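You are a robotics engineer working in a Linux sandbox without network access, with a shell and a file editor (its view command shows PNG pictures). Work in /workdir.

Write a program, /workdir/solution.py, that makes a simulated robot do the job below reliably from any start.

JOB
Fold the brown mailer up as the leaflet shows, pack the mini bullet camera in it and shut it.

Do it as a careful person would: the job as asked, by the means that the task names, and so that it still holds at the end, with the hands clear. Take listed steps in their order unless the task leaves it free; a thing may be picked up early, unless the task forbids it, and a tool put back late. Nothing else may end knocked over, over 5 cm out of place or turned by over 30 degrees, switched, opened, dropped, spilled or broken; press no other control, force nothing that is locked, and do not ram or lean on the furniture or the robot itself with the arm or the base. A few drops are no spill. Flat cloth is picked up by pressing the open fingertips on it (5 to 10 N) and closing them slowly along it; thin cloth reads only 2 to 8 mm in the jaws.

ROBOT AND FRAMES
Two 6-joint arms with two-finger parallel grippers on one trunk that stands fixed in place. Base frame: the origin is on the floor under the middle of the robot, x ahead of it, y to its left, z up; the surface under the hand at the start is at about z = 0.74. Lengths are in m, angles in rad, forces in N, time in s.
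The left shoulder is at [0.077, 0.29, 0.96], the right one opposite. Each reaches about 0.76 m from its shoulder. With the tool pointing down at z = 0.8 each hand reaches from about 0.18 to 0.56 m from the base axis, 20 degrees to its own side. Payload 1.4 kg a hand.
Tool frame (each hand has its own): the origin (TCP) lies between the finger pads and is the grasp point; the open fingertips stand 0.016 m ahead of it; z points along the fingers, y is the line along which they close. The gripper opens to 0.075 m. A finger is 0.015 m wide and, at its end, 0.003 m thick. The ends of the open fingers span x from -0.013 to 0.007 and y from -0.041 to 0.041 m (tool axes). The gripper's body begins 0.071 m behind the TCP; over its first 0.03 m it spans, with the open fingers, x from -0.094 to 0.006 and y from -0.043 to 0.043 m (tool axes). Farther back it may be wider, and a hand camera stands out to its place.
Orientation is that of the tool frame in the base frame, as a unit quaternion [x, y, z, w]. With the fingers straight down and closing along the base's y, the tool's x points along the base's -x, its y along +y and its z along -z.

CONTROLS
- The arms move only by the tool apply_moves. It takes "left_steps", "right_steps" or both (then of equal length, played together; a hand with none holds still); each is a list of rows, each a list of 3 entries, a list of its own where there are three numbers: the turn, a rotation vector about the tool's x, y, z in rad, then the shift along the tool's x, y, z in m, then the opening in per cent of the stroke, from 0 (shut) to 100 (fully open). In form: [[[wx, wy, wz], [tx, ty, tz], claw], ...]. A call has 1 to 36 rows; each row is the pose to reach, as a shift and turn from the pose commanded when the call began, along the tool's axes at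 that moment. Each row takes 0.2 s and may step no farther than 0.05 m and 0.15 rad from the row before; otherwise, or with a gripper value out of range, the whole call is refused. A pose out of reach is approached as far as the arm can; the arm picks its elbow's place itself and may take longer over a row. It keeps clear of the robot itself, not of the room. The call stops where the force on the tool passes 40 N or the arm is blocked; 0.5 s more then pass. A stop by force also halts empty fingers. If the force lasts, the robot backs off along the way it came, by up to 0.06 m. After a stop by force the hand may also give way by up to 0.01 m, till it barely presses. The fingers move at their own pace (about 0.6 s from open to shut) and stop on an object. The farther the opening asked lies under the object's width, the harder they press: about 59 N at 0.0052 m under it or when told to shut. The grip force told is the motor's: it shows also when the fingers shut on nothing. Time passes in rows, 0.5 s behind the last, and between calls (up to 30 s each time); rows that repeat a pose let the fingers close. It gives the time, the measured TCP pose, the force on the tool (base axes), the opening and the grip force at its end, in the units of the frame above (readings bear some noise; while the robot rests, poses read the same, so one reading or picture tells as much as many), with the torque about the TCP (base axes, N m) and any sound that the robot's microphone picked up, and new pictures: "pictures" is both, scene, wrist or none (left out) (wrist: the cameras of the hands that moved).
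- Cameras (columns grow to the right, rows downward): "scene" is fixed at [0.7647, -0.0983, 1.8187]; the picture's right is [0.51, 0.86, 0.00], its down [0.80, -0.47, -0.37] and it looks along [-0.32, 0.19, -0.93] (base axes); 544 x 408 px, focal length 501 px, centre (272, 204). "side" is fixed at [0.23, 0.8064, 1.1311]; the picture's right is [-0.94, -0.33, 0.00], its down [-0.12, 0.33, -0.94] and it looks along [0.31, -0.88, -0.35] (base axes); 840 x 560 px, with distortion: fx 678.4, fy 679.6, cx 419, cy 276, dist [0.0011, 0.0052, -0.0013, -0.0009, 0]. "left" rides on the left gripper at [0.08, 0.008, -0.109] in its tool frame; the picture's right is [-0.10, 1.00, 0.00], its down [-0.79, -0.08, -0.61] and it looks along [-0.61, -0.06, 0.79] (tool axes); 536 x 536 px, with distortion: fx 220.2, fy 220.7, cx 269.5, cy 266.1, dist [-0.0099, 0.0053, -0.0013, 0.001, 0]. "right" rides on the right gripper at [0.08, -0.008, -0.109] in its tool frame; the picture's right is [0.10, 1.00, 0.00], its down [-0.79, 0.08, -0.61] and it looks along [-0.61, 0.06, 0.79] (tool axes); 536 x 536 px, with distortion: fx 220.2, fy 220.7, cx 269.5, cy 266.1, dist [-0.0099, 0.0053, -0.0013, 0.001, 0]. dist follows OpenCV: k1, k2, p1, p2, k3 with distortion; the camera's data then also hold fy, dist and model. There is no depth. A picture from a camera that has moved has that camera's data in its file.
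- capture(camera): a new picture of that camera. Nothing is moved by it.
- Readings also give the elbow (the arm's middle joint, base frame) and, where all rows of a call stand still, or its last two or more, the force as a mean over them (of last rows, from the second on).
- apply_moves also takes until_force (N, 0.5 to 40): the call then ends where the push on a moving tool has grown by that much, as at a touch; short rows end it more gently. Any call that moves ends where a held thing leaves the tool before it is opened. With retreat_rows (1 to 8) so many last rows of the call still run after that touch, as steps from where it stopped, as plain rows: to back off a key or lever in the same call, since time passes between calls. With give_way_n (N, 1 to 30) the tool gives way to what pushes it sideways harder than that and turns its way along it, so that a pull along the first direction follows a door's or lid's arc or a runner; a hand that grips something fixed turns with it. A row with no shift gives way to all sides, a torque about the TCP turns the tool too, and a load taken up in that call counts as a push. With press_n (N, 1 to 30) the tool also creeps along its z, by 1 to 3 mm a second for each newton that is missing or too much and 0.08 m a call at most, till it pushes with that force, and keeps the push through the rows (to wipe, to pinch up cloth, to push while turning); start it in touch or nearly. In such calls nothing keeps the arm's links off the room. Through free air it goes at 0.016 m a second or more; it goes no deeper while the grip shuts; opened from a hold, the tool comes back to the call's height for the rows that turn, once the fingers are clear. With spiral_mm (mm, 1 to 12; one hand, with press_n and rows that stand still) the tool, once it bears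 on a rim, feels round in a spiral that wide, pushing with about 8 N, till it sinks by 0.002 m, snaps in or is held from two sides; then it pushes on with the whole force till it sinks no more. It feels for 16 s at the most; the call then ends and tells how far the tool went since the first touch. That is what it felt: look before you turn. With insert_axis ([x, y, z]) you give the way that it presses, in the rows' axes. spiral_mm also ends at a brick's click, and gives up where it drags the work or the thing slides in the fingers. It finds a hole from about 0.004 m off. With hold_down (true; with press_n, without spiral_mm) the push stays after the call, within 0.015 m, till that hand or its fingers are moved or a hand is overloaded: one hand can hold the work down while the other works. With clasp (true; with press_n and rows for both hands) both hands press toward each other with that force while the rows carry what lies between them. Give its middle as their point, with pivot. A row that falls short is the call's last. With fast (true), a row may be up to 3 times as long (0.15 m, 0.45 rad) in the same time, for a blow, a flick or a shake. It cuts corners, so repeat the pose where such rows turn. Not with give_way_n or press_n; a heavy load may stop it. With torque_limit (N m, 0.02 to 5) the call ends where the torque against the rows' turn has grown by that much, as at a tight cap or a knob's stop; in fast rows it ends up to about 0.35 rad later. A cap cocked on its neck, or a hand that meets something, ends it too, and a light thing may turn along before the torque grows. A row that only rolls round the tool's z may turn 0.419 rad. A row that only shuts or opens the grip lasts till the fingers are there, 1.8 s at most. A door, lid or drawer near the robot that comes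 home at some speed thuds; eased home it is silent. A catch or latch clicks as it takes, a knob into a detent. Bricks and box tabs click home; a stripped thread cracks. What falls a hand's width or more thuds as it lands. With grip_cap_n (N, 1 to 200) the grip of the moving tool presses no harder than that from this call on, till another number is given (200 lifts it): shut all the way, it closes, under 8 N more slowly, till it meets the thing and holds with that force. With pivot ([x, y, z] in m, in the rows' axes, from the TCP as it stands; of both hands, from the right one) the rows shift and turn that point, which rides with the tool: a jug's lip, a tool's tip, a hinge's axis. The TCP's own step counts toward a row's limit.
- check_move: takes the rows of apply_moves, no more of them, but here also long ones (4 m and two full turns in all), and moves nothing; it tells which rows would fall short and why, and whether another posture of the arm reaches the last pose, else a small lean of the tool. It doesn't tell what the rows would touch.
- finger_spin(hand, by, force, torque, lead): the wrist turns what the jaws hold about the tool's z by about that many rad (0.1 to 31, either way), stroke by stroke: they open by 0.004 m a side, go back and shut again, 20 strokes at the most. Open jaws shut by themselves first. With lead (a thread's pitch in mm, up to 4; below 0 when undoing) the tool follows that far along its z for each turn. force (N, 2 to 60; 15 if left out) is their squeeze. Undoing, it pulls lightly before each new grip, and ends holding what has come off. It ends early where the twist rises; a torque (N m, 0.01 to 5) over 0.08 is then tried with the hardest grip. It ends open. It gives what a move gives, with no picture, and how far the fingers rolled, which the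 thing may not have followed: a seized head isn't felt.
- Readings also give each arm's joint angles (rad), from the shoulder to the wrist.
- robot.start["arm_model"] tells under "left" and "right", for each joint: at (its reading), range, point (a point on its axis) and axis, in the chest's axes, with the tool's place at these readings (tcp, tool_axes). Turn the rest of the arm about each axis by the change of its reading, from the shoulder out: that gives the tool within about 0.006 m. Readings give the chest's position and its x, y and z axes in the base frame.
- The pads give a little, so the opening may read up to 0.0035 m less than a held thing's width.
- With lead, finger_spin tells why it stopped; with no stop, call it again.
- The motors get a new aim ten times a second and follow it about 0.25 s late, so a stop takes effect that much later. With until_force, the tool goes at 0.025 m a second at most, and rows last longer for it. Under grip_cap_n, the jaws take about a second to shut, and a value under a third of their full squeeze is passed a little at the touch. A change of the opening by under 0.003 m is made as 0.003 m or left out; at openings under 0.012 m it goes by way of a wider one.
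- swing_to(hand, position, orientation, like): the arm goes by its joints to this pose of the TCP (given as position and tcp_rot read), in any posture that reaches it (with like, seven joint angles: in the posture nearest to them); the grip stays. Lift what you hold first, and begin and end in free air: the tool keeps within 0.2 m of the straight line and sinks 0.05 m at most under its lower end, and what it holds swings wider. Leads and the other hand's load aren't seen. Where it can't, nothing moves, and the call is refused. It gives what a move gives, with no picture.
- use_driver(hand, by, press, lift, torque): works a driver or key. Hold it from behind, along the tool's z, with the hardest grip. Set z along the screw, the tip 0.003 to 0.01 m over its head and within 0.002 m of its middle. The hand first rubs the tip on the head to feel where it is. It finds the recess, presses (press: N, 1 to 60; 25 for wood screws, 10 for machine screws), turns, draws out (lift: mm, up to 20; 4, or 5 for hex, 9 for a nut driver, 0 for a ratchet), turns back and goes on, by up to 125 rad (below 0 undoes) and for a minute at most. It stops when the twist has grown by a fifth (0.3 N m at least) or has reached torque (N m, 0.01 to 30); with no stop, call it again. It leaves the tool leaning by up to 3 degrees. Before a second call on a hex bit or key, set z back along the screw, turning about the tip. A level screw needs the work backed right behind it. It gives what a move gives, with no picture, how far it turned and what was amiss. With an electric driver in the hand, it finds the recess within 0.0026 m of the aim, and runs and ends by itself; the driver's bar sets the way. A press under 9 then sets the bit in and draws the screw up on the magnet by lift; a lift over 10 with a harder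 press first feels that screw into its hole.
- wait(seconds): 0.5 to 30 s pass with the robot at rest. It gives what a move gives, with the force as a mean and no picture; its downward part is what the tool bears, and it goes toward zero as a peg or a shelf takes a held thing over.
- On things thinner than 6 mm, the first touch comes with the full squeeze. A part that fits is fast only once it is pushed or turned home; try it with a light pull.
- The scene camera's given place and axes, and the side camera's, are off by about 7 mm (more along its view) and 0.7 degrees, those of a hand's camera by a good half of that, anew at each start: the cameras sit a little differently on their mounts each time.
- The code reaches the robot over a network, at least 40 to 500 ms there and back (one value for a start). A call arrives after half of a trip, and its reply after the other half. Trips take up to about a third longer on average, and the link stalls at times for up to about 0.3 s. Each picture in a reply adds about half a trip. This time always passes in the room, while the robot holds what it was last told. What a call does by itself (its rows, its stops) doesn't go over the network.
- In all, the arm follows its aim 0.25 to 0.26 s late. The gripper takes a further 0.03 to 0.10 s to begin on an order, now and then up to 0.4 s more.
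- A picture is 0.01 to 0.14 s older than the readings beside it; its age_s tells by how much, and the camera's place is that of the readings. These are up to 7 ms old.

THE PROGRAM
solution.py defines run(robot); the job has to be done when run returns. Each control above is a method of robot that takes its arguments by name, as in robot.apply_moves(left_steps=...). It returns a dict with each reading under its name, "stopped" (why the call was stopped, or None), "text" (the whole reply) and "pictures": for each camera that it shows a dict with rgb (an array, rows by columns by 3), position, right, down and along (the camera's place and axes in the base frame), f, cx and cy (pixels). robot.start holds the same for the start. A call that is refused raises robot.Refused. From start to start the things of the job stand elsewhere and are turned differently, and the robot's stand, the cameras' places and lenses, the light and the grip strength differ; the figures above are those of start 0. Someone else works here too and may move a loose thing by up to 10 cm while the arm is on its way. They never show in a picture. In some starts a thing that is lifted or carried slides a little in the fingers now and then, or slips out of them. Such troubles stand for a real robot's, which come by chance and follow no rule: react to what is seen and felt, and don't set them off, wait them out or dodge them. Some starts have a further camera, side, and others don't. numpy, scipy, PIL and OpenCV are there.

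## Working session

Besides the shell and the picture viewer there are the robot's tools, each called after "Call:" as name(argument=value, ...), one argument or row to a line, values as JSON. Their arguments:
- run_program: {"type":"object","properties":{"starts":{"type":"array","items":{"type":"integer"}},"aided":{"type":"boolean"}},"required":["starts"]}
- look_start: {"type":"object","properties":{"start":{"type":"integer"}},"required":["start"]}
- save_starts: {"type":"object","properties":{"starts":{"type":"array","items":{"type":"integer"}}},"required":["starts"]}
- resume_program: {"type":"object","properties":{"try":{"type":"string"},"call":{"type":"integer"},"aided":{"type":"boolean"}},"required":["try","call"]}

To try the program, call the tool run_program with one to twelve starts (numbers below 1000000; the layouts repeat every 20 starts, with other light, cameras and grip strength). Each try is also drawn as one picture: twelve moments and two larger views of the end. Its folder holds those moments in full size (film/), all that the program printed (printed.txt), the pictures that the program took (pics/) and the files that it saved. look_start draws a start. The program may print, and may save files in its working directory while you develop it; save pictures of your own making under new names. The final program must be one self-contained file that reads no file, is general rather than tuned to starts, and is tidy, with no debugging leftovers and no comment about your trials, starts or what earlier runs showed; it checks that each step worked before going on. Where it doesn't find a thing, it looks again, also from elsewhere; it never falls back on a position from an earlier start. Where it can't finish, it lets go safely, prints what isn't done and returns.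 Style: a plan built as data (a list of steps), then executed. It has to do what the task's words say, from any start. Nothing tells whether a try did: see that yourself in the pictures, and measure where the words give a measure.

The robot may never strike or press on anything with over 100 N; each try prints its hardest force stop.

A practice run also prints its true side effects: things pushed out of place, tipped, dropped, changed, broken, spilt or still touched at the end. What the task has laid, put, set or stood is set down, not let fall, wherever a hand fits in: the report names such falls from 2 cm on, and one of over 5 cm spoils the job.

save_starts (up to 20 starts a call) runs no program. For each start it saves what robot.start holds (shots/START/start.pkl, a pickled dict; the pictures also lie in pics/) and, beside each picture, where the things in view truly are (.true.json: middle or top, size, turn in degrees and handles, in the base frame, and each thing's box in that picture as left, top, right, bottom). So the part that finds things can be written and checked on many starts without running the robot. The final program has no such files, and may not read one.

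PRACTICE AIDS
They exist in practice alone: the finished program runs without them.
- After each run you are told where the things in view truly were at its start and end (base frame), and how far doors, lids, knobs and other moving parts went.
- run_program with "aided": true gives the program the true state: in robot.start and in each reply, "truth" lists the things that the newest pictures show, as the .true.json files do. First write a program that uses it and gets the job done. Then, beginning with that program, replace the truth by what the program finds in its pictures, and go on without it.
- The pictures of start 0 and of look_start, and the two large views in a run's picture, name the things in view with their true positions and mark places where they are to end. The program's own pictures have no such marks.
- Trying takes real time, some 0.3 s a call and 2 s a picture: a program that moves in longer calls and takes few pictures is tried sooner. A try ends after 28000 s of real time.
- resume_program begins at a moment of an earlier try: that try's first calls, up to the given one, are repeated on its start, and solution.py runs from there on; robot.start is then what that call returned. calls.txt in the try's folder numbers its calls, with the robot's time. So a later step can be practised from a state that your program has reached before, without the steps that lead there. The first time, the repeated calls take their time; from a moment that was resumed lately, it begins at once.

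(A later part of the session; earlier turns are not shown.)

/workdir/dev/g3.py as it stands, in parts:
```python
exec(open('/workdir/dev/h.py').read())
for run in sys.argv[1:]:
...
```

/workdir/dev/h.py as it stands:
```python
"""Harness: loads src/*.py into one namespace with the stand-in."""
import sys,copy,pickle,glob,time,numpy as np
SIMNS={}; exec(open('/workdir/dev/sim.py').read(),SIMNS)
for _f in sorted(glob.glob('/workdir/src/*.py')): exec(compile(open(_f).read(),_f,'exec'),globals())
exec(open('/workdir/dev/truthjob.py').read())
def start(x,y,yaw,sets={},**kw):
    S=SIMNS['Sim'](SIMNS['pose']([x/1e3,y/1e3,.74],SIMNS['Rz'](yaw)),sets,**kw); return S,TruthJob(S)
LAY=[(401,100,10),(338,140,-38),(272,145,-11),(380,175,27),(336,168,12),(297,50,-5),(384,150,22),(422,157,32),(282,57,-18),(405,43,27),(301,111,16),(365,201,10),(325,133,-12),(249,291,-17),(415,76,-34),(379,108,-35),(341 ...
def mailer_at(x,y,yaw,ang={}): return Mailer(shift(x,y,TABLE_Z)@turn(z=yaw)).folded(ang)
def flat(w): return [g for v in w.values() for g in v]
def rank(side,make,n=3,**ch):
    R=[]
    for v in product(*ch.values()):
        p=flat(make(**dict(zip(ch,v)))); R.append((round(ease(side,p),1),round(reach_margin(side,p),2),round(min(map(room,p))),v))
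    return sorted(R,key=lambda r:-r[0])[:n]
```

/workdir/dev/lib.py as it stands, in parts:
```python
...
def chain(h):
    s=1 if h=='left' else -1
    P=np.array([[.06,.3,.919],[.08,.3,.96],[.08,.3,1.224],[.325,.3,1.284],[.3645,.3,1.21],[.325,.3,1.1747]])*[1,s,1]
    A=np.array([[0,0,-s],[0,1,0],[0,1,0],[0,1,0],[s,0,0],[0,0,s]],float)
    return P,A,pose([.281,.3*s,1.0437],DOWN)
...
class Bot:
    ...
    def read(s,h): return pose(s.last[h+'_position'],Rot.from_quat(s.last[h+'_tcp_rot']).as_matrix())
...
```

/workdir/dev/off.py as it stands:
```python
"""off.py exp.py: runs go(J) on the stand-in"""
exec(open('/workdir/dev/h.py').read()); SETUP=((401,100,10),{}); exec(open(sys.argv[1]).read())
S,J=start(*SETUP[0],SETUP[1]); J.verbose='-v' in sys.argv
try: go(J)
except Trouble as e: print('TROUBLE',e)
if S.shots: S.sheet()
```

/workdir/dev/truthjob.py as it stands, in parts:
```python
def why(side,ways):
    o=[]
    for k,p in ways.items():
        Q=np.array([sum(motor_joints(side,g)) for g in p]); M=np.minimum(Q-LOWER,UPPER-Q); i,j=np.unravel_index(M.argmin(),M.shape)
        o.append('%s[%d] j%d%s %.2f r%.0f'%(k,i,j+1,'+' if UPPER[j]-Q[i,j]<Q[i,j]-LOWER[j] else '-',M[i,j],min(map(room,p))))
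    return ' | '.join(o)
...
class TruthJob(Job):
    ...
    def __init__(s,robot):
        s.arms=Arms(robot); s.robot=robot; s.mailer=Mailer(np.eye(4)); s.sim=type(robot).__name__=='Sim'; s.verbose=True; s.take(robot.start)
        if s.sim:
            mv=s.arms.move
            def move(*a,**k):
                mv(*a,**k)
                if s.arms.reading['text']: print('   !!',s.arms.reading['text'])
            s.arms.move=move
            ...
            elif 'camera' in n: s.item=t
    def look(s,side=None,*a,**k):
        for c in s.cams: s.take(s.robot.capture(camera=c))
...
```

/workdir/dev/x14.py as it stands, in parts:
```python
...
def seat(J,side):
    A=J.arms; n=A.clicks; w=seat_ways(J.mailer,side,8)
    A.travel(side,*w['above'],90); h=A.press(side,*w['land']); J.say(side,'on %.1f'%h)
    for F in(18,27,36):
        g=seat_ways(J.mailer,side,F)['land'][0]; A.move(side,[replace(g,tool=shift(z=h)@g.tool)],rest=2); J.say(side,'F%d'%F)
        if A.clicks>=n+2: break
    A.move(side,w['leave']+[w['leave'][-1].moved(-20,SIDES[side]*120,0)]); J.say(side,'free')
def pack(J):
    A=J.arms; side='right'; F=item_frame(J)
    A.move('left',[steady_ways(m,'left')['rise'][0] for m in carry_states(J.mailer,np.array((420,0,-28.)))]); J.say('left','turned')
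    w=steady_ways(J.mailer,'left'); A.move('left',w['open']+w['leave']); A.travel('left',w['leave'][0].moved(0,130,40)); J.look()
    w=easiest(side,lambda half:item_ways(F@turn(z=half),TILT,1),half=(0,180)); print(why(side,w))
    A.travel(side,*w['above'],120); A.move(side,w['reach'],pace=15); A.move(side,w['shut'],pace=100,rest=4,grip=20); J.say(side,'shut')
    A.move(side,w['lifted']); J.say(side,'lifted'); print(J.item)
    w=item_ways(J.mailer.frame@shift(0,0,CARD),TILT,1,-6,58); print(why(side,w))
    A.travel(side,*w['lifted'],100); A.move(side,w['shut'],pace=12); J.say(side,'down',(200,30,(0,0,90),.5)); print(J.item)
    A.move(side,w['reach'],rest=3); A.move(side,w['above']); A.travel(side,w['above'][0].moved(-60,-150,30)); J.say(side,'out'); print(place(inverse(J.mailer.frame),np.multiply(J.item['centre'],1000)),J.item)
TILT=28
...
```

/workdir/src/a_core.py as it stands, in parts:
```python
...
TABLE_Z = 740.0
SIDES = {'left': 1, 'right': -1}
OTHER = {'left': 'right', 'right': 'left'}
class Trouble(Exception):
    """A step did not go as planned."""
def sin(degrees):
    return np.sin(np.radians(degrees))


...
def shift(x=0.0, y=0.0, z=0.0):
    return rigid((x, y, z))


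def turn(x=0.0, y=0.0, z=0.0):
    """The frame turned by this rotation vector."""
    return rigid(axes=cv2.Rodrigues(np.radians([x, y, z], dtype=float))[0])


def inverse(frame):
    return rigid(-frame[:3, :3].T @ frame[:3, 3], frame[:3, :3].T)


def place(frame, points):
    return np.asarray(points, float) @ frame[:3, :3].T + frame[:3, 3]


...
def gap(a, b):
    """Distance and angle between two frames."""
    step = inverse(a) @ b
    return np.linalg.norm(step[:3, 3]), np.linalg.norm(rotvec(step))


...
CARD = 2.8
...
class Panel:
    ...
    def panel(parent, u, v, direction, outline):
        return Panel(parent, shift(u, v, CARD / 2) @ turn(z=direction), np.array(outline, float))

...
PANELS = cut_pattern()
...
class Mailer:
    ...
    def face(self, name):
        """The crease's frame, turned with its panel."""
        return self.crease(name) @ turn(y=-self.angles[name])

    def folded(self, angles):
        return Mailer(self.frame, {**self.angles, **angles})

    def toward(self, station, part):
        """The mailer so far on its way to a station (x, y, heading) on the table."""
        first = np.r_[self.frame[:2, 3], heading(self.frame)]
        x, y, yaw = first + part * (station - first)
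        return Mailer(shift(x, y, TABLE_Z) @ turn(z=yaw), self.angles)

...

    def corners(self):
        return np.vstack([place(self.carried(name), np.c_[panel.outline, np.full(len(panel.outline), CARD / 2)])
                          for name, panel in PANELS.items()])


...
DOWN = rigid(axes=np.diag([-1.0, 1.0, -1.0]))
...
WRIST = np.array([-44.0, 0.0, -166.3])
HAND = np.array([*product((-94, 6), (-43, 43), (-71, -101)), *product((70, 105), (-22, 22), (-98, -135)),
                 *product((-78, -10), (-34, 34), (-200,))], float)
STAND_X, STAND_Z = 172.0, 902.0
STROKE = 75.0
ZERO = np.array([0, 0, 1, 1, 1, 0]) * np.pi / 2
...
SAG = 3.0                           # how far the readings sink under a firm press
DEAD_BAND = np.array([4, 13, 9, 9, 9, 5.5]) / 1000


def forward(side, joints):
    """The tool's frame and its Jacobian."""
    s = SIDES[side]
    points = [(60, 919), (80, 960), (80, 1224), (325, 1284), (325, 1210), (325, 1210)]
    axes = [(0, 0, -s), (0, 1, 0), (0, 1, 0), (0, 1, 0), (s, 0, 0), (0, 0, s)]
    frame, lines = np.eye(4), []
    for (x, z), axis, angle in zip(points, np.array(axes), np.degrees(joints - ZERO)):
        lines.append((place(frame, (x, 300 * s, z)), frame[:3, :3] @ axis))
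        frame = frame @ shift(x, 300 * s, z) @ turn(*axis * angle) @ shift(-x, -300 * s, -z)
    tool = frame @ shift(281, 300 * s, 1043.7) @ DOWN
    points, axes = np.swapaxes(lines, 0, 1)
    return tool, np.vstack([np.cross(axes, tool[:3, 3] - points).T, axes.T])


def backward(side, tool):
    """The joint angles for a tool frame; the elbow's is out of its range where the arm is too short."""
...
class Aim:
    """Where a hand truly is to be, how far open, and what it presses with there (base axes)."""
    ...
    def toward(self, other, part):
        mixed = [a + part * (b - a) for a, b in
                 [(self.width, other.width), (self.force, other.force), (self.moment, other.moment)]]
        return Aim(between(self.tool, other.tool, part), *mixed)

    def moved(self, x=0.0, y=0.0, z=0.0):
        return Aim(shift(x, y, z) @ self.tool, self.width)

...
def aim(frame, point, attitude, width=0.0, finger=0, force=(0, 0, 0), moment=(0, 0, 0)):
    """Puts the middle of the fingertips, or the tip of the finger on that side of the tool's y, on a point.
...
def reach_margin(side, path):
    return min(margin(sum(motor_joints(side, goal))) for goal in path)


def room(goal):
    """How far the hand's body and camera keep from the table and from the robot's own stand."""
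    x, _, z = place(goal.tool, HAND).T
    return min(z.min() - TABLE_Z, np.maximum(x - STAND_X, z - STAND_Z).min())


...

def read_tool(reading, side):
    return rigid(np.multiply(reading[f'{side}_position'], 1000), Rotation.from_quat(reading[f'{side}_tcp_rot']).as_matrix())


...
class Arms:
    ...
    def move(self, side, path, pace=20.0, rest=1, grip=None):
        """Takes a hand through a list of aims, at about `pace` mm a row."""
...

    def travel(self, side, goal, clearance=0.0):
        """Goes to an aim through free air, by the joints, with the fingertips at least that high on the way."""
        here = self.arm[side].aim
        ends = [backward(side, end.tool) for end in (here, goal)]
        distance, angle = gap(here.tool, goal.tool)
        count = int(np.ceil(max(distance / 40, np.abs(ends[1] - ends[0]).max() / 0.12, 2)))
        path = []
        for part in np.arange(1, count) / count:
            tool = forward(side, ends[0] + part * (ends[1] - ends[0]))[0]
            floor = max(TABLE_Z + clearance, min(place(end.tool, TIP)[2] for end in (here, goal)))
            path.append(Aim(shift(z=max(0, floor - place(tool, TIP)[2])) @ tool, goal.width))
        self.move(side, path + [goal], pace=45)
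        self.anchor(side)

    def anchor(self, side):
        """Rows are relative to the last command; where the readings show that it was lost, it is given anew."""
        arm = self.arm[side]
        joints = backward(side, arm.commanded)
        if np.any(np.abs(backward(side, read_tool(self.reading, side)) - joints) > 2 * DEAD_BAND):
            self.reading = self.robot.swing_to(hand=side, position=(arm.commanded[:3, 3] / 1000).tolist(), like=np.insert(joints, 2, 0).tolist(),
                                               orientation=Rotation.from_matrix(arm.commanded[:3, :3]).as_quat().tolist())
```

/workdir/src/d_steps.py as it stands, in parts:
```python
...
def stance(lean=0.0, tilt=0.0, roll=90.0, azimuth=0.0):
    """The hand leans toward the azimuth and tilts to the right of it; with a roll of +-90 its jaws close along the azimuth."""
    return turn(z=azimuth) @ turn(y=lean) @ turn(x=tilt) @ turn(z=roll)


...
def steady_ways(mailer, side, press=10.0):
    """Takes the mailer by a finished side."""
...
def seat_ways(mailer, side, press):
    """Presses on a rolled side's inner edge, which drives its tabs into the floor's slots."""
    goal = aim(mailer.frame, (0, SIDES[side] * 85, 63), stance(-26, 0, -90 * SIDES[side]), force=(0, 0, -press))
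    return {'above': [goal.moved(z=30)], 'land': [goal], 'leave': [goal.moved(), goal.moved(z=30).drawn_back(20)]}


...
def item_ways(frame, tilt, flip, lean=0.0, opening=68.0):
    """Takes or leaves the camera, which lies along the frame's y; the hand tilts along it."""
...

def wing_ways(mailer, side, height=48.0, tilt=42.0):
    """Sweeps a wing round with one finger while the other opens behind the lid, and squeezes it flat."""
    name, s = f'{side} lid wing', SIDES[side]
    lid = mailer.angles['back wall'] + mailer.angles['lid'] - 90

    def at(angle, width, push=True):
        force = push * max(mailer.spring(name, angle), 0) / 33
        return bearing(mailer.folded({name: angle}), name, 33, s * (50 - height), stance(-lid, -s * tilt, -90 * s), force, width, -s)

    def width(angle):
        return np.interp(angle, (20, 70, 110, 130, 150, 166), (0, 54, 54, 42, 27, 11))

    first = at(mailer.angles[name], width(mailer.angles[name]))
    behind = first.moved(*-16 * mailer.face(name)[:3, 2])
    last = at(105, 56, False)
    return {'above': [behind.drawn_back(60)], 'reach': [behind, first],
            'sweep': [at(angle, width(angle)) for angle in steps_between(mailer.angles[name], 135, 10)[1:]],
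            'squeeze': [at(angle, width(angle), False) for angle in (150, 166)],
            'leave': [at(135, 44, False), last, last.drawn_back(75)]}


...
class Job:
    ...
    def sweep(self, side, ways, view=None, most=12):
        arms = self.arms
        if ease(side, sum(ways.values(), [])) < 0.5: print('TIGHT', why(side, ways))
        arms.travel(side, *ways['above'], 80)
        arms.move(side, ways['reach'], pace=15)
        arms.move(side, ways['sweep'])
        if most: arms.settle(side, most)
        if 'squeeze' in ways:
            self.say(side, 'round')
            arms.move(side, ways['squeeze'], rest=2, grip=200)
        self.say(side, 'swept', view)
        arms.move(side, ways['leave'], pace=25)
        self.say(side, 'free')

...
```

```bash
cd /workdir; python3 - <<'E'
s=open('src/a_core.py').read()
s=s.replace('''HAND = np.array([*product((-94, 6), (-43, 43), (-71, -101)), *product((70, 105), (-22, 22), (-98, -135)),
                 *product((-78, -10), (-34, 34), (-200,))], float)
STAND_X, STAND_Z = 172.0, 902.0
''','''HAND = np.array([*product((-80, -44, -8), (-30, 0, 30), (-85,), (16,)), *product((-58, -30), (-44, 44), (-95,), (12,)),
                 (-44, 0, -130, 35), (-44, 0, -166, 36), (30, 0, -120, 9), (55, 0, -120, 9), (88, 0, -118, 23)], float)
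FINGERS = np.array([(-2, 0, 10, 7), (-5, 0, -8, 10), (-10, 0, -28, 14), (-20, 0, -52, 18)], float)
FURNITURE = [(np.eye(4), (-2000, -2000, 0), (2000, 2000, TABLE_Z)), (np.eye(4), (-200, -480, 0), (165, 480, 895))]
''')
s=s.replace('''def forward(side, joints):
    """The tool's frame and its Jacobian."""
    s''','''def chain(side, joints):
    """The tool's frame, and a point and the direction of each joint's axis."""
    s''')
s=s.replace('''    tool = frame @ shift(281, 300 * s, 1043.7) @ DOWN
    points, axes = np.swapaxes(lines, 0, 1)
''','''    return frame @ shift(281, 300 * s, 1043.7) @ DOWN, *np.swapaxes(lines, 0, 1)


def forward(side, joints):
    """The tool's frame and its Jacobian."""
    tool, points, axes = chain(side, joints)
''')
a=s.index('def room(goal)'); b=s.index('def read_tool')
s=s[:a]+'''def balls(side, goal, fingers=False):
    """The arm as balls (x, y, z, radius)."""
    _, points, axes = chain(side, backward(side, goal.tool))
    own = np.vstack([HAND] + [FINGERS + (0, s * goal.width / 2, 0, 0) for s in (-1, 1) if fingers])
    links = [*np.linspace(points[2], points[3], 6), points[4] + SIDES[side] * 45 * axes[4], points[4] + SIDES[side] * 72 * axes[4]]
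    return np.vstack([np.c_[place(goal.tool, own[:, :3]), own[:, 3]], np.c_[links, np.full(len(links), 35)]])


@dataclass
class Obstacles:
    blocks: list            # (frame, low corner, high corner)
    arm: np.ndarray = field(default_factory=lambda: np.zeros((0, 4)))

    def room(self, side, path, fingers=False):
        """How far the arm keeps from them on a path."""
        own = np.vstack([balls(side, goal, fingers) for goal in path])
        rooms = [np.linalg.norm(own[:, :3] - ball[:3], axis=1) - ball[3] - 10 for ball in self.arm]
        for frame, low, high in self.blocks:
            points = place(inverse(frame), own[:, :3])
            rooms.append(np.linalg.norm(points - np.clip(points, low, high), axis=1))
        return (np.min(rooms, axis=0) - own[:, 3]).min()

    def ease(self, side, path, fingers=False):
        """Above 1 where a path is well within reach and clear, below 0 where it cannot be gone."""
        return min(reach_margin(side, path) / 0.15, self.room(side, path, fingers) / 15)


def easiest(side, make, around=Obstacles(FURNITURE), **choices):
    """Of all ways that `make` lays out, the first that is easy to go, else the easiest."""
    best = (0.0, None)
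    for values in product(*choices.values()):
        ways = make(**dict(zip(choices, values)))
        score = around.ease(side, sum(ways.values(), []))
        if score > best[0]:
            best = (score, ways)
        if score >= 1:
            break
    if best[1] is None:
        raise Trouble(f'the {side} arm cannot get there')
    return best[1]


'''+s[b:]
a=s.index('    def travel('); b=s.index('    def anchor(')
s=s[:a]+'''    def travel(self, side, goal, around):
        """Goes to an aim through free air, by the joints, with the least detour that keeps clear."""
        here = self.arm[side].aim
        first, last = (backward(side, end.tool) for end in (here, goal))
        count = int(np.ceil(max(gap(here.tool, goal.tool)[0] / 30, np.abs(last - first).max() / 0.12, 4)))
        parts = np.arange(1, count) / count
        direct = [Aim(forward(side, first + part * (last - first))[0], here.toward(goal, part).width) for part in parts]
        enough, best = min(1, around.ease(side, [here, goal], fingers=True)) - 0.05, (-np.inf, None)
        for x, y, z in DETOURS:
            path = [step.moved(*sin(180 * part) ** 0.7 * np.array([x, SIDES[side] * y, z])) for step, part in zip(direct, parts)]
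            best = max(best, (around.ease(side, path, fingers=True), path), key=lambda pair: pair[0])
            if best[0] >= enough:
                break
        if best[0] < min(enough, 0):
            raise Trouble(f'the {side} arm finds no free way')
        self.move(side, best[1] + [goal], pace=45)
        self.anchor(side)

'''+s[b:]
s=s.replace('''DEAD_BAND = np.array([4, 13, 9, 9, 9, 5.5]) / 1000
''','''DEAD_BAND = np.array([4, 13, 9, 9, 9, 5.5]) / 1000
DETOURS = sorted(product((0, -50, -100, 50), (0, 60, 130), (0, 30, 70, 120)), key=np.linalg.norm)      # ahead, outward, up
''')
s=s.replace('''    def corners(self):''','''    def blocks(self):
        return [(self.face(name), (*panel.bounds[0], -CARD / 2), (*panel.bounds[1], CARD / 2)) if panel.parent else
                (self.frame, (*panel.bounds[0], 0), (*panel.bounds[1], CARD)) for name, panel in PANELS.items()]

    def corners(self):''')
open('src/a_core.py','w').write(s)
s=open('dev/truthjob.py').read()
s=s.replace("def why(side,ways):","def why(side,ways,around=None):\n    around=around or Obstacles(FURNITURE)").replace("min(map(room,p))","around.room(side,p)")
s=s.replace("    def look(s,","""    def around(s,side,mailer=None):
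        return Obstacles(FURNITURE+(mailer or s.mailer).blocks(),balls(OTHER[side],s.arms.arm[OTHER[side]].aim,True))
    def look(s,""")
s=s.replace("        if s.sim:\n            mv=","        tr=s.arms.travel; s.arms.travel=lambda side,goal,c=0:tr(side,goal,s.around(side))\n        if s.sim:\n            mv=")
open('dev/truthjob.py','w').write(s)
s=open('dev/h.py').read()
s=s[:s.index('def rank')]+'''def rank(side,make,around,n=3,**ch):
    R=[]
    for v in product(*ch.values()):
        p=flat(make(**dict(zip(ch,v)))); m,r=reach_margin(side,p),around.room(side,p); R.append((round(float(min(m/.15,r/15)),1),round(float(m),2),round(r),v))
    return sorted(R,key=lambda r:-r[0])[:n]
BOX={'front wall':88,'back wall':90,**{f'{h} {n}':90 for h in SIDES for n in('front ear','back ear','outer wall','wall top','inner wall')}}
def obst(m,other=None): return Obstacles(FURNITURE+m.blocks(),*([balls(*other,True)] if other else []))
'''
open('dev/h.py','w').write(s)
s=open('src/d_steps.py').read()
s=s.replace("if ease(side, sum(ways.values(), [])) < 0.5","if Obstacles(FURNITURE).ease(side, sum(ways.values(), [])) < 0.5")
open('src/d_steps.py','w').write(s)
E
cat > /tmp/t.py <<'E'
exec(open('/workdir/dev/h.py').read())
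for yaw in(-5,-15,-28):
    m=mailer_at(420,0,yaw,BOX)
    def mk(lean,tilt,u,twist):
        w=item_ways(m.frame@shift(u,0,CARD)@turn(z=twist),tilt,1,lean,58); return w
    for lean in(0,-6,-12,-20):
        print(yaw,lean,rank('right',partial(mk,lean),obst(m),3,tilt=(15,22,28,35),u=(0,-8),twist=(0,-10,-20)))
m=mailer_at(420,10,-5,BOX)
for side in SIDES:
    h=steady_ways(m,OTHER[side])['rise'][0]; s=SIDES[side]
    print(side,'seat',rank(side,lambda lean,tilt,roll:{'a':[aim(m.frame,(0,s*85,63),stance(lean,-s*tilt,-s*roll))]},obst(m,(OTHER[side],h)),6,lean=(-35,-26,-15,-5),tilt=(0,10,20),roll=(90,0,-90)))
E
python3 /tmp/t.py
```

```text
-5 0 [(0.2, 1.15, 3, (35, -8, -20)), (-0.4, 1.05, -6, (28, -8, -20)), (-0.4, 1.19, -5, (35, 0, -20))]
-5 -6 [(1.2, 1.1, 18, (35, -8, -20)), (0.9, 1.12, 14, (28, -8, -20)), (0.9, 1.13, 13, (35, 0, -20))]
-5 -12 [(1.7, 1.03, 25, (22, -8, -20)), (1.5, 1.04, 22, (22, -8, -10)), (1.5, 1.18, 22, (28, -8, -10))]
-5 -20 [(1.5, 1.0, 22, (15, -8, -10)), (1.5, 0.93, 22, (15, -8, -20)), (1.4, 1.04, 20, (15, 0, 0))]
-15 0 [(0.7, 1.13, 11, (35, -8, -20)), (0.3, 1.09, 5, (28, -8, -20)), (0.2, 1.15, 3, (35, 0, -20))]
-15 -6 [(1.3, 1.1, 19, (35, -8, -10)), (1.2, 1.13, 18, (28, -8, -20)), (1.2, 1.09, 18, (35, -8, -20))]
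-15 -12 [(1.8, 0.86, 27, (15, -8, 0)), (1.7, 1.04, 25, (22, -8, 0)), (1.7, 1.03, 25, (22, -8, -10))]
-15 -20 [(1.5, 0.93, 22, (15, -8, -10)), (1.5, 0.85, 22, (15, -8, -20)), (1.4, 0.99, 20, (15, 0, 0))]
-28 0 [(0.7, 1.12, 11, (35, -8, -20)), (0.5, 1.13, 7, (35, -8, -10)), (0.4, 1.11, 6, (28, -8, -20))]
-28 -6 [(1.3, 1.1, 19, (35, -8, -10)), (1.2, 1.11, 18, (28, -8, -20)), (1.2, 1.11, 18, (35, -8, -20))]
-28 -12 [(1.8, 0.82, 27, (15, -8, 0)), (1.7, 1.02, 25, (22, -8, 0)), (1.7, 0.98, 25, (22, -8, -10))]
-28 -20 [(1.5, 0.81, 22, (15, -8, -10)), (1.5, 0.7, 22, (15, -8, -20)), (1.4, 0.9, 20, (15, 0, 0))]
left seat [(3.1, 0.7, 46, (-35, 20, 90)), (2.7, 0.86, 41, (-26, 20, 90)), (2.2, 0.87, 33, (-35, 10, 0)), (2.0, 0.96, 30, (-35, 0, 0)), (2.0, 0.82, 29, (-35, 20, 0)), (2.0, 0.9, 30, (-15, 20, 90))]
right seat [(3.8, 0.74, 57, (-35, 20, 90)), (3.5, 0.87, 52, (-26, 20, 90)), (2.2, 0.88, 33, (-35, 10, 0)), (2.0, 0.77, 29, (-35, 20, 0)), (2.0, 1.05, 30, (-15, 20, 90)), (1.9, 0.88, 29, (-35, 10, 90))]
```

```bash
cd /workdir; sed -i "s/stance(-26, 0, -90 \* SIDES\[side\]), force/stance(-36, -5 * SIDES[side], -90 * SIDES[side]), force/" src/d_steps.py
python3 - <<'E'
s=open('dev/x14.py').read()
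a=s.index("    A.move('left',[steady"); b=s.index("    w=steady_ways(J.mailer,'left')")
s=s[:a]+s[b:]
s=s.replace("item_ways(F@turn(z=half),TILT,1)","item_ways(F@turn(z=half),TILT,1,-4)").replace("item_ways(J.mailer.frame@shift(0,0,CARD),TILT,1,-6,58); print(why(side,w))","item_ways(J.mailer.frame@shift(-6,0,CARD+1)@turn(z=-8),TILT,1,-12,56); print(why(side,w,J.around(side)))").replace("TILT=28","TILT=25")
s=s.replace("A.move(side,w['leave']+[w['leave'][-1].moved(-20,SIDES[side]*120,0)])","A.move(side,w['leave'])")
open('dev/x14.py','w').write(s)
E
python3 dev/off.py dev/x14.py 2>&1 | cut -c1-250 | sed 's/fw=.*| box/| box/'
cat > /tmp/t.py <<'E'
exec(open('/workdir/dev/h.py').read())
m=mailer_at(420,10,-5,BOX)
for side in SIDES:
    h=steady_ways(m,OTHER[side])['rise'][0]; s=SIDES[side]; O=obst(m,(OTHER[side],h)); O.blocks=[b for b,n in zip(O.blocks,['a','b']+list(PANELS)) if n!=side+' lid wing']
    print(why(OTHER[side],steady_ways(m,OTHER[side]),obst(m)))
    for tilt in(30,42,50): print(side,tilt,why(side,wing_ways(m,side,48,tilt),O))
m=m.folded({'left lid wing':95,'right lid wing':95})
for side in SIDES:
  h=steady_ways(m,OTHER[side])['rise'][0]; s=SIDES[side]; O=Obstacles(FURNITURE,balls(OTHER[side],h,True))
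  for lid in(-10,0,10): print(side,lid,rank(side,partial(tuck_ways,m,112,lid),O,3,along=(-30,0,30),tilt=(0,-20,20,-40,40,-60,60),flip=(1,-1)))
E
python3 /tmp/t.py
```

```text
above[0] j3+ 0.88 r66 | reach[0] j3+ 0.96 r65 | shut[0] j3+ 0.96 r65 | rise[0] j3+ 0.93 r65 | tip[0] j3+ 0.88 r64 | level[0] j3+ 0.93 r65 | ease[0] j3+ 0.93 r65 | open[0] j3+ 0.96 r65 | leave[0] j3+ 0.87 r63
shut | tip -4 90 22 err 0 0 0 | F -6 2 3 w 9 g 59 | | box 421 12 -10
upright | tip -4 90 22 err 0 0 -0 | F -5 1 13 w 9 g 59 | | box 421 12 -10
on -3.9 | tip 0 -85 62 err 1 0 3 | F 1 2 6 w -3 g 34 | | box 421 11 -10
F18 | tip 0 -85 62 err 0 0 3 | F 2 5 17 w -3 g 33 | | box 421 11 -10
F27 | tip 0 -85 62 err 0 0 3 | F 1 3 26 w -3 g 32 | | box 421 11 -10
F36 | tip 0 -85 62 err 0 0 3 | F 1 2 35 w -3 g 31 | | box 421 11 -10
free | tip -11 -84 110 err 0 1 1 | F 1 -1 -3 w -3 g 36 | | box 420 10 -11
above[0] j4+ 0.67 r145 | reach[0] j6+ 0.76 r70 | shut[0] j6+ 0.76 r70 | lifted[0] j4+ 0.63 r155
shut | tip 94 -435 9 err -1 0 -1 | F 1 1 3 w 43 g 20 | | box 420 10 -11
lifted | tip 94 -435 94 err -1 0 -1 | F -1 0 -4 w 43 g 20 | | box 420 10 -11
{'name': 'mini bullet camera', 'centre': array([ 0.4295, -0.4294,  0.8461]), 'yaw': np.float64(-0.08419454685527011), 'tilt': np.float64(0.1924436278036878)}
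above[0] j4+ 1.13 r26 | reach[0] j3+ 1.28 r25 | shut[0] j3+ 1.28 r25 | lifted[0] j4+ 1.10 r27
down | tip 25 -53 75 err 23 49 61 | F -1 -1 15 w 42 g 20 | | box 449 113 -19
{'name': 'mini bullet camera', 'centre': array([0.4475, 0.0475, 0.8303]), 'yaw': np.float64(158.8992669319511), 'tilt': np.float64(20.052121766757676)}
out | tip 43 -226 119 err 0 0 0 | F 3 6 0 w 56 g 0 | | box 406 90 -23
[ 162.486  -107.2463   20.9984] {'name': 'mini bullet camera', 'centre': array([ 0.514 , -0.0723,  0.761 ]), 'yaw': np.float64(153.99070740588883), 'tilt': np.float64(89.9998759460553)}
above[0] j3+ 0.96 r39 | reach[0] j3+ 1.00 r28 | shut[0] j3+ 1.00 r28 | rise[0] j3+ 0.97 r28 | tip[0] j3+ 0.85 r28 | level[0] j3+ 0.97 r28 | ease[0] j3+ 0.97 r28 | open[0] j3+ 1.00 r28 | leave[0] j3+ 0.96 r36
left 30 above[0] j4+ 0.26 r71 | reach[0] j4+ 0.48 r12 | sweep[1] j4+ 0.51 r-9 | squeeze[1] j4+ 0.62 r-11 | leave[2] j4+ 0.34 r-11
left 42 above[0] j4+ 0.30 r92 | reach[0] j4+ 0.54 r35 | sweep[1] j4+ 0.57 r5 | squeeze[0] j4+ 0.74 r-6 | leave[2] j4+ 0.40 r4
left 50 above[0] j4+ 0.29 r108 | reach[0] j4+ 0.57 r51 | sweep[1] j4+ 0.60 r5 | squeeze[0] j5- 0.69 r2 | leave[2] j4+ 0.42 r5
above[0] j3+ 0.88 r55 | reach[0] j3+ 0.95 r28 | shut[0] j3+ 0.95 r28 | rise[0] j3+ 0.92 r28 | tip[0] j3+ 0.85 r28 | level[0] j3+ 0.92 r28 | ease[0] j3+ 0.92 r28 | open[0] j3+ 0.95 r28 | leave[0] j3+ 0.87 r52
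right 30 above[0] j4+ 0.51 r71 | reach[0] j4+ 0.70 r12 | sweep[1] j4+ 0.73 r-9 | squeeze[1] j4+ 0.78 r-11 | leave[2] j4+ 0.54 r-11
right 42 above[0] j4+ 0.64 r92 | reach[0] j5- 0.85 r35 | sweep[4] j5- 0.81 r5 | squeeze[0] j5- 0.90 r-6 | leave[2] j4+ 0.71 r4
right 50 above[0] j5- 0.68 r108 | reach[0] j5- 0.71 r51 | sweep[3] j5- 0.68 r5 | squeeze[0] j5- 0.76 r2 | leave[2] j5- 0.70 r5
left -10 [(-0.7, -0.1, 38, (-30, -60, 1)), (-0.9, -0.14, 64, (0, -60, 1)), (-1.2, -0.18, 91, (30, -60, 1))]
left 0 [(-2.1, -0.31, 46, (-30, -60, 1)), (-2.4, -0.36, 71, (0, -60, 1)), (-2.7, -0.41, 75, (30, -60, 1))]
left 10 [(-3.4, -0.5, 45, (-30, -60, 1)), (-3.8, -0.57, 48, (0, -60, 1)), (-4.2, -0.63, 48, (30, -60, 1))]
right -10 [(-1.4, -0.21, 79, (0, 60, -1)), (-1.5, -0.23, 95, (-30, 60, -1)), (-1.7, -0.26, 27, (30, 60, 1))]
right 0 [(-2.0, -0.31, 61, (30, 60, -1)), (-2.5, -0.37, 76, (0, 60, -1)), (-2.9, -0.43, 76, (-30, 60, -1))]
right 10 [(-3.2, -0.47, 48, (30, 60, -1)), (-3.7, -0.55, 48, (0, 60, -1)), (-4.0, -0.6, 24, (30, 60, 1))]
```

```bash
cd /workdir; python3 - <<'E'
s=open('src/a_core.py').read()
s=s.replace('''    arm: np.ndarray = field(default_factory=lambda: np.zeros((0, 4)))
''','''    arm: np.ndarray = field(default_factory=lambda: np.zeros((0, 4)))
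    load: float = 0.0       # the radius of what the moving hand holds
''').replace('''        own = np.vstack([balls(side, goal, fingers) for goal in path])
''','''        own = np.vstack([balls(side, goal, fingers) for goal in path] + [(*goal.tool[:3, 3], self.load) for goal in path if self.load])
''')
open('src/a_core.py','w').write(s)
s=open('dev/truthjob.py').read()
s=s.replace("True))\n    def look","True),s.load)\n    load=0\n    def look")
open('dev/truthjob.py','w').write(s)
s=open('dev/x14.py').read()
s=s.replace("A.travel(side,*w['lifted'],100);","J.load=45; A.travel(side,*w['lifted'],100); J.load=0;")
open('dev/x14.py','w').write(s)
E
cat >> dev/h.py <<'E'
def nearest(side,path,m,other=None,skip=()):
    R=[]
    for i,g in enumerate(path):
        B=balls(side,g)
        for n,(F,lo,hi) in zip(['table','stand']+list(PANELS),FURNITURE+m.blocks()):
            if n in skip: continue
            p=place(inverse(F),B[:,:3]); d=np.linalg.norm(p-np.clip(p,lo,hi),axis=1)-B[:,3]; R.append((round(d.min()),i,int(d.argmin()),n))
        if other:
            C=balls(*other,True); d=np.linalg.norm(B[:,None,:3]-C[:,:3],axis=2)-B[:,3:]-C[:,3]-10; R.append((round(d.min()),i,tuple(map(int,np.unravel_index(d.argmin(),d.shape))),'arm'))
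    return sorted(R,key=lambda r:r[0])[0]
E
python3 dev/off.py dev/x14.py 2>&1 | cut -c1-250 | sed 's/fw=.*| box/| box/' | tail -5
cat > /tmp/t.py <<'E'
exec(open('/workdir/dev/h.py').read())
m=mailer_at(420,10,-5,BOX)
side='left'; h=steady_ways(m,OTHER[side])['rise'][0]
for tilt in(42,50,58): print(tilt,[nearest(side,p,m,(OTHER[side],h),[side+' lid wing']) for p in wing_ways(m,side,48,tilt).values()])
for side in SIDES:
  s=SIDES[side]; h=steady_ways(m,OTHER[side])['rise'][0]; O=obst(m,(OTHER[side],h)); O.blocks=[b for b,n in zip(O.blocks,['a','b']+list(PANELS)) if n!='tuck flap']
  for lid in(-10,0,10): print(side,lid,rank(side,partial(tuck_ways,m,112,lid),O,3,along=(s*40,s*55),tilt=(-s*60,-s*70,-s*80,-s*90),flip=(1,-1)))
E
python3 /tmp/t.py
```

```text
above[0] j4+ 1.13 r26 | reach[0] j3+ 1.28 r25 | shut[0] j3+ 1.28 r25 | lifted[0] j4+ 1.10 r27
down | tip -6 2 13 err -2 -1 -1 | F 1 0 3 w 43 g 20 | | box 420 11 -11
{'name': 'mini bullet camera', 'centre': array([0.4113, 0.0102, 0.7647]), 'yaw': np.float64(161.1993524809659), 'tilt': np.float64(7.855677431982562)}
out | tip -35 -155 119 err 0 0 0 | F 4 5 0 w 56 g 0 | | box 420 11 -11
[-5.6599 -2.5744 23.8044] {'name': 'mini bullet camera', 'centre': array([0.4138, 0.0095, 0.7638]), 'yaw': np.float64(161.23966884339558), 'tilt': np.float64(0.07745275304768731)}
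42 [(92, 0, 0, 'tuck flap'), (35, 0, 0, 'tuck flap'), (5, 11, 1, 'tuck flap'), (-6, 1, 4, 'tuck flap'), (4, 0, 1, 'tuck flap')]
50 [(108, 0, 0, 'tuck flap'), (51, 0, 0, 'tuck flap'), (5, 13, 1, 'tuck flap'), (2, 0, 1, 'tuck flap'), (5, 0, 1, 'tuck flap')]
58 [(111, 0, 17, 'table'), (66, 1, 1, 'tuck flap'), (15, 13, 1, 'tuck flap'), (5, 1, 1, 'tuck flap'), (15, 0, 1, 'tuck flap')]
left -10 [(0.4, 0.05, 12, (55, -80, 1)), (-0.0, 0.08, 0, (40, -80, 1)), (-0.4, -0.06, 2, (40, -70, 1))]
left 0 [(-0.8, -0.11, 0, (40, -80, 1)), (-1.1, -0.16, 15, (55, -80, 1)), (-1.9, -0.29, 4, (40, -70, 1))]
left 10 [(-2.1, -0.31, 0, (40, -80, 1)), (-2.5, -0.38, 15, (55, -80, 1)), (-3.4, -0.51, 11, (40, -70, 1))]
right -10 [(-0.3, -0.04, -4, (-40, 90, 1)), (-0.4, -0.06, 10, (-55, 90, 1)), (-1.1, -0.16, 17, (-55, 70, -1))]
right 0 [(-0.8, -0.12, 5, (-40, 90, 1)), (-0.9, -0.14, 15, (-55, 90, 1)), (-1.9, -0.29, 4, (-40, 70, -1))]
right 10 [(-1.3, -0.2, 15, (-40, 90, 1)), (-1.4, -0.22, 23, (-55, 90, 1)), (-3.1, -0.46, 11, (-40, 70, -1))]
```

```bash
cd /workdir; python3 - <<'E'
s=open('src/d_steps.py').read()
s=s.replace("def wing_ways(mailer, side, height=48.0, tilt=42.0):","def wing_ways(mailer, side, height=48.0, tilt=42.0, flip=-1):").replace("stance(-lid, -s * tilt, -90 * s), force, width, -s)","stance(-lid, -s * tilt, 90 * s * flip), force, width, s * flip)")
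open('src/d_steps.py','w').write(s)
E
cat > /tmp/t.py <<'E'
exec(open('/workdir/dev/h.py').read())
for tuck in(0,60):
 m=mailer_at(420,10,-5,{**BOX,'tuck flap':tuck})
 for side in SIDES:
  h=steady_ways(m,OTHER[side])['rise'][0]; O=obst(m,(OTHER[side],h)); O.blocks=[b for b,n in zip(O.blocks,['a','b']+list(PANELS)) if n!=side+' lid wing']
  for flip in(1,-1): print(tuck,side,rank(side,partial(wing_ways,m,side),O,3,height=(40,48),tilt=(35,42,50,58,65),flip=(flip,)))
m=mailer_at(420,10,-5,BOX)
for side in SIDES:
  s=SIDES[side]; h=steady_ways(m,OTHER[side])['rise'][0]; O=Obstacles(FURNITURE+m.folded({'lid':-15}).blocks()[:3],balls(OTHER[side],h,True))
  for lid in(-20,-30,-40): print(side,lid,rank(side,partial(tuck_ways,m,108,lid),O,4,along=(s*20,s*45),tilt=(0,-s*20,-s*40,-s*60,-s*80),flip=(1,-1)))
E
python3 /tmp/t.py
```

```text
0 left [(1.9, 0.31, 28, (48, 50, 1)), (1.8, 0.27, 27, (40, 58, 1)), (1.8, 0.32, 27, (48, 42, 1))]
0 left [(1.0, 0.17, 15, (40, 65, -1)), (1.0, 0.15, 16, (48, 65, -1)), (0.3, 0.24, 5, (48, 58, -1))]
0 right [(0.3, 0.04, 19, (40, 35, 1)), (0.3, 0.04, 21, (40, 42, 1)), (0.3, 0.04, 20, (48, 35, 1))]
0 right [(1.1, 0.4, 16, (48, 65, -1)), (1.0, 0.4, 15, (40, 65, -1)), (0.3, 0.53, 5, (48, 58, -1))]
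60 left [(2.2, 0.33, 34, (40, 50, 1)), (2.0, 0.31, 34, (48, 50, 1)), (1.8, 0.27, 41, (40, 58, 1))]
60 left [(1.4, 0.24, 21, (48, 58, -1)), (1.2, 0.27, 18, (40, 58, -1)), (1.2, 0.17, 23, (40, 65, -1))]
60 right [(0.3, 0.04, 19, (40, 35, 1)), (0.3, 0.04, 25, (40, 42, 1)), (0.3, 0.04, 20, (48, 35, 1))]
60 right [(1.9, 0.4, 28, (48, 65, -1)), (1.5, 0.4, 23, (40, 65, -1)), (1.4, 0.53, 21, (48, 58, -1))]
left -20 [(1.0, 0.16, 61, (20, -60, 1)), (1.0, 0.15, 76, (45, -60, 1)), (0.8, 0.12, 73, (45, -80, 1)), (0.6, 0.09, 61, (20, -80, -1))]
left -30 [(2.2, 0.34, 76, (45, -60, 1)), (2.0, 0.3, 53, (45, -40, 1)), (1.6, 0.24, 53, (20, -60, -1)), (1.6, 0.24, 70, (45, -60, -1))]
left -40 [(3.4, 0.51, 53, (20, -60, -1)), (2.8, 0.41, 78, (45, -60, -1)), (2.2, 0.34, 76, (45, -60, 1)), (2.0, 0.3, 45, (45, -40, 1))]
right -20 [(0.1, 0.02, 12, (-45, 20, 1)), (0.0, 0.0, 61, (-20, 80, 1)), (-0.2, -0.03, 70, (-45, 80, 1)), (-0.3, -0.05, 32, (-20, 40, 1))]
right -30 [(1.8, 0.26, 28, (-20, 40, 1)), (1.5, 0.22, 52, (-45, 40, 1)), (1.1, 0.17, 66, (-20, 60, 1)), (1.0, 0.15, 61, (-20, 80, 1))]
right -40 [(3.3, 0.5, 50, (-45, 40, 1)), (2.8, 0.41, 68, (-20, 60, 1)), (2.6, 0.39, 79, (-45, 60, 1)), (1.9, 0.28, 61, (-20, 80, 1))]
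```

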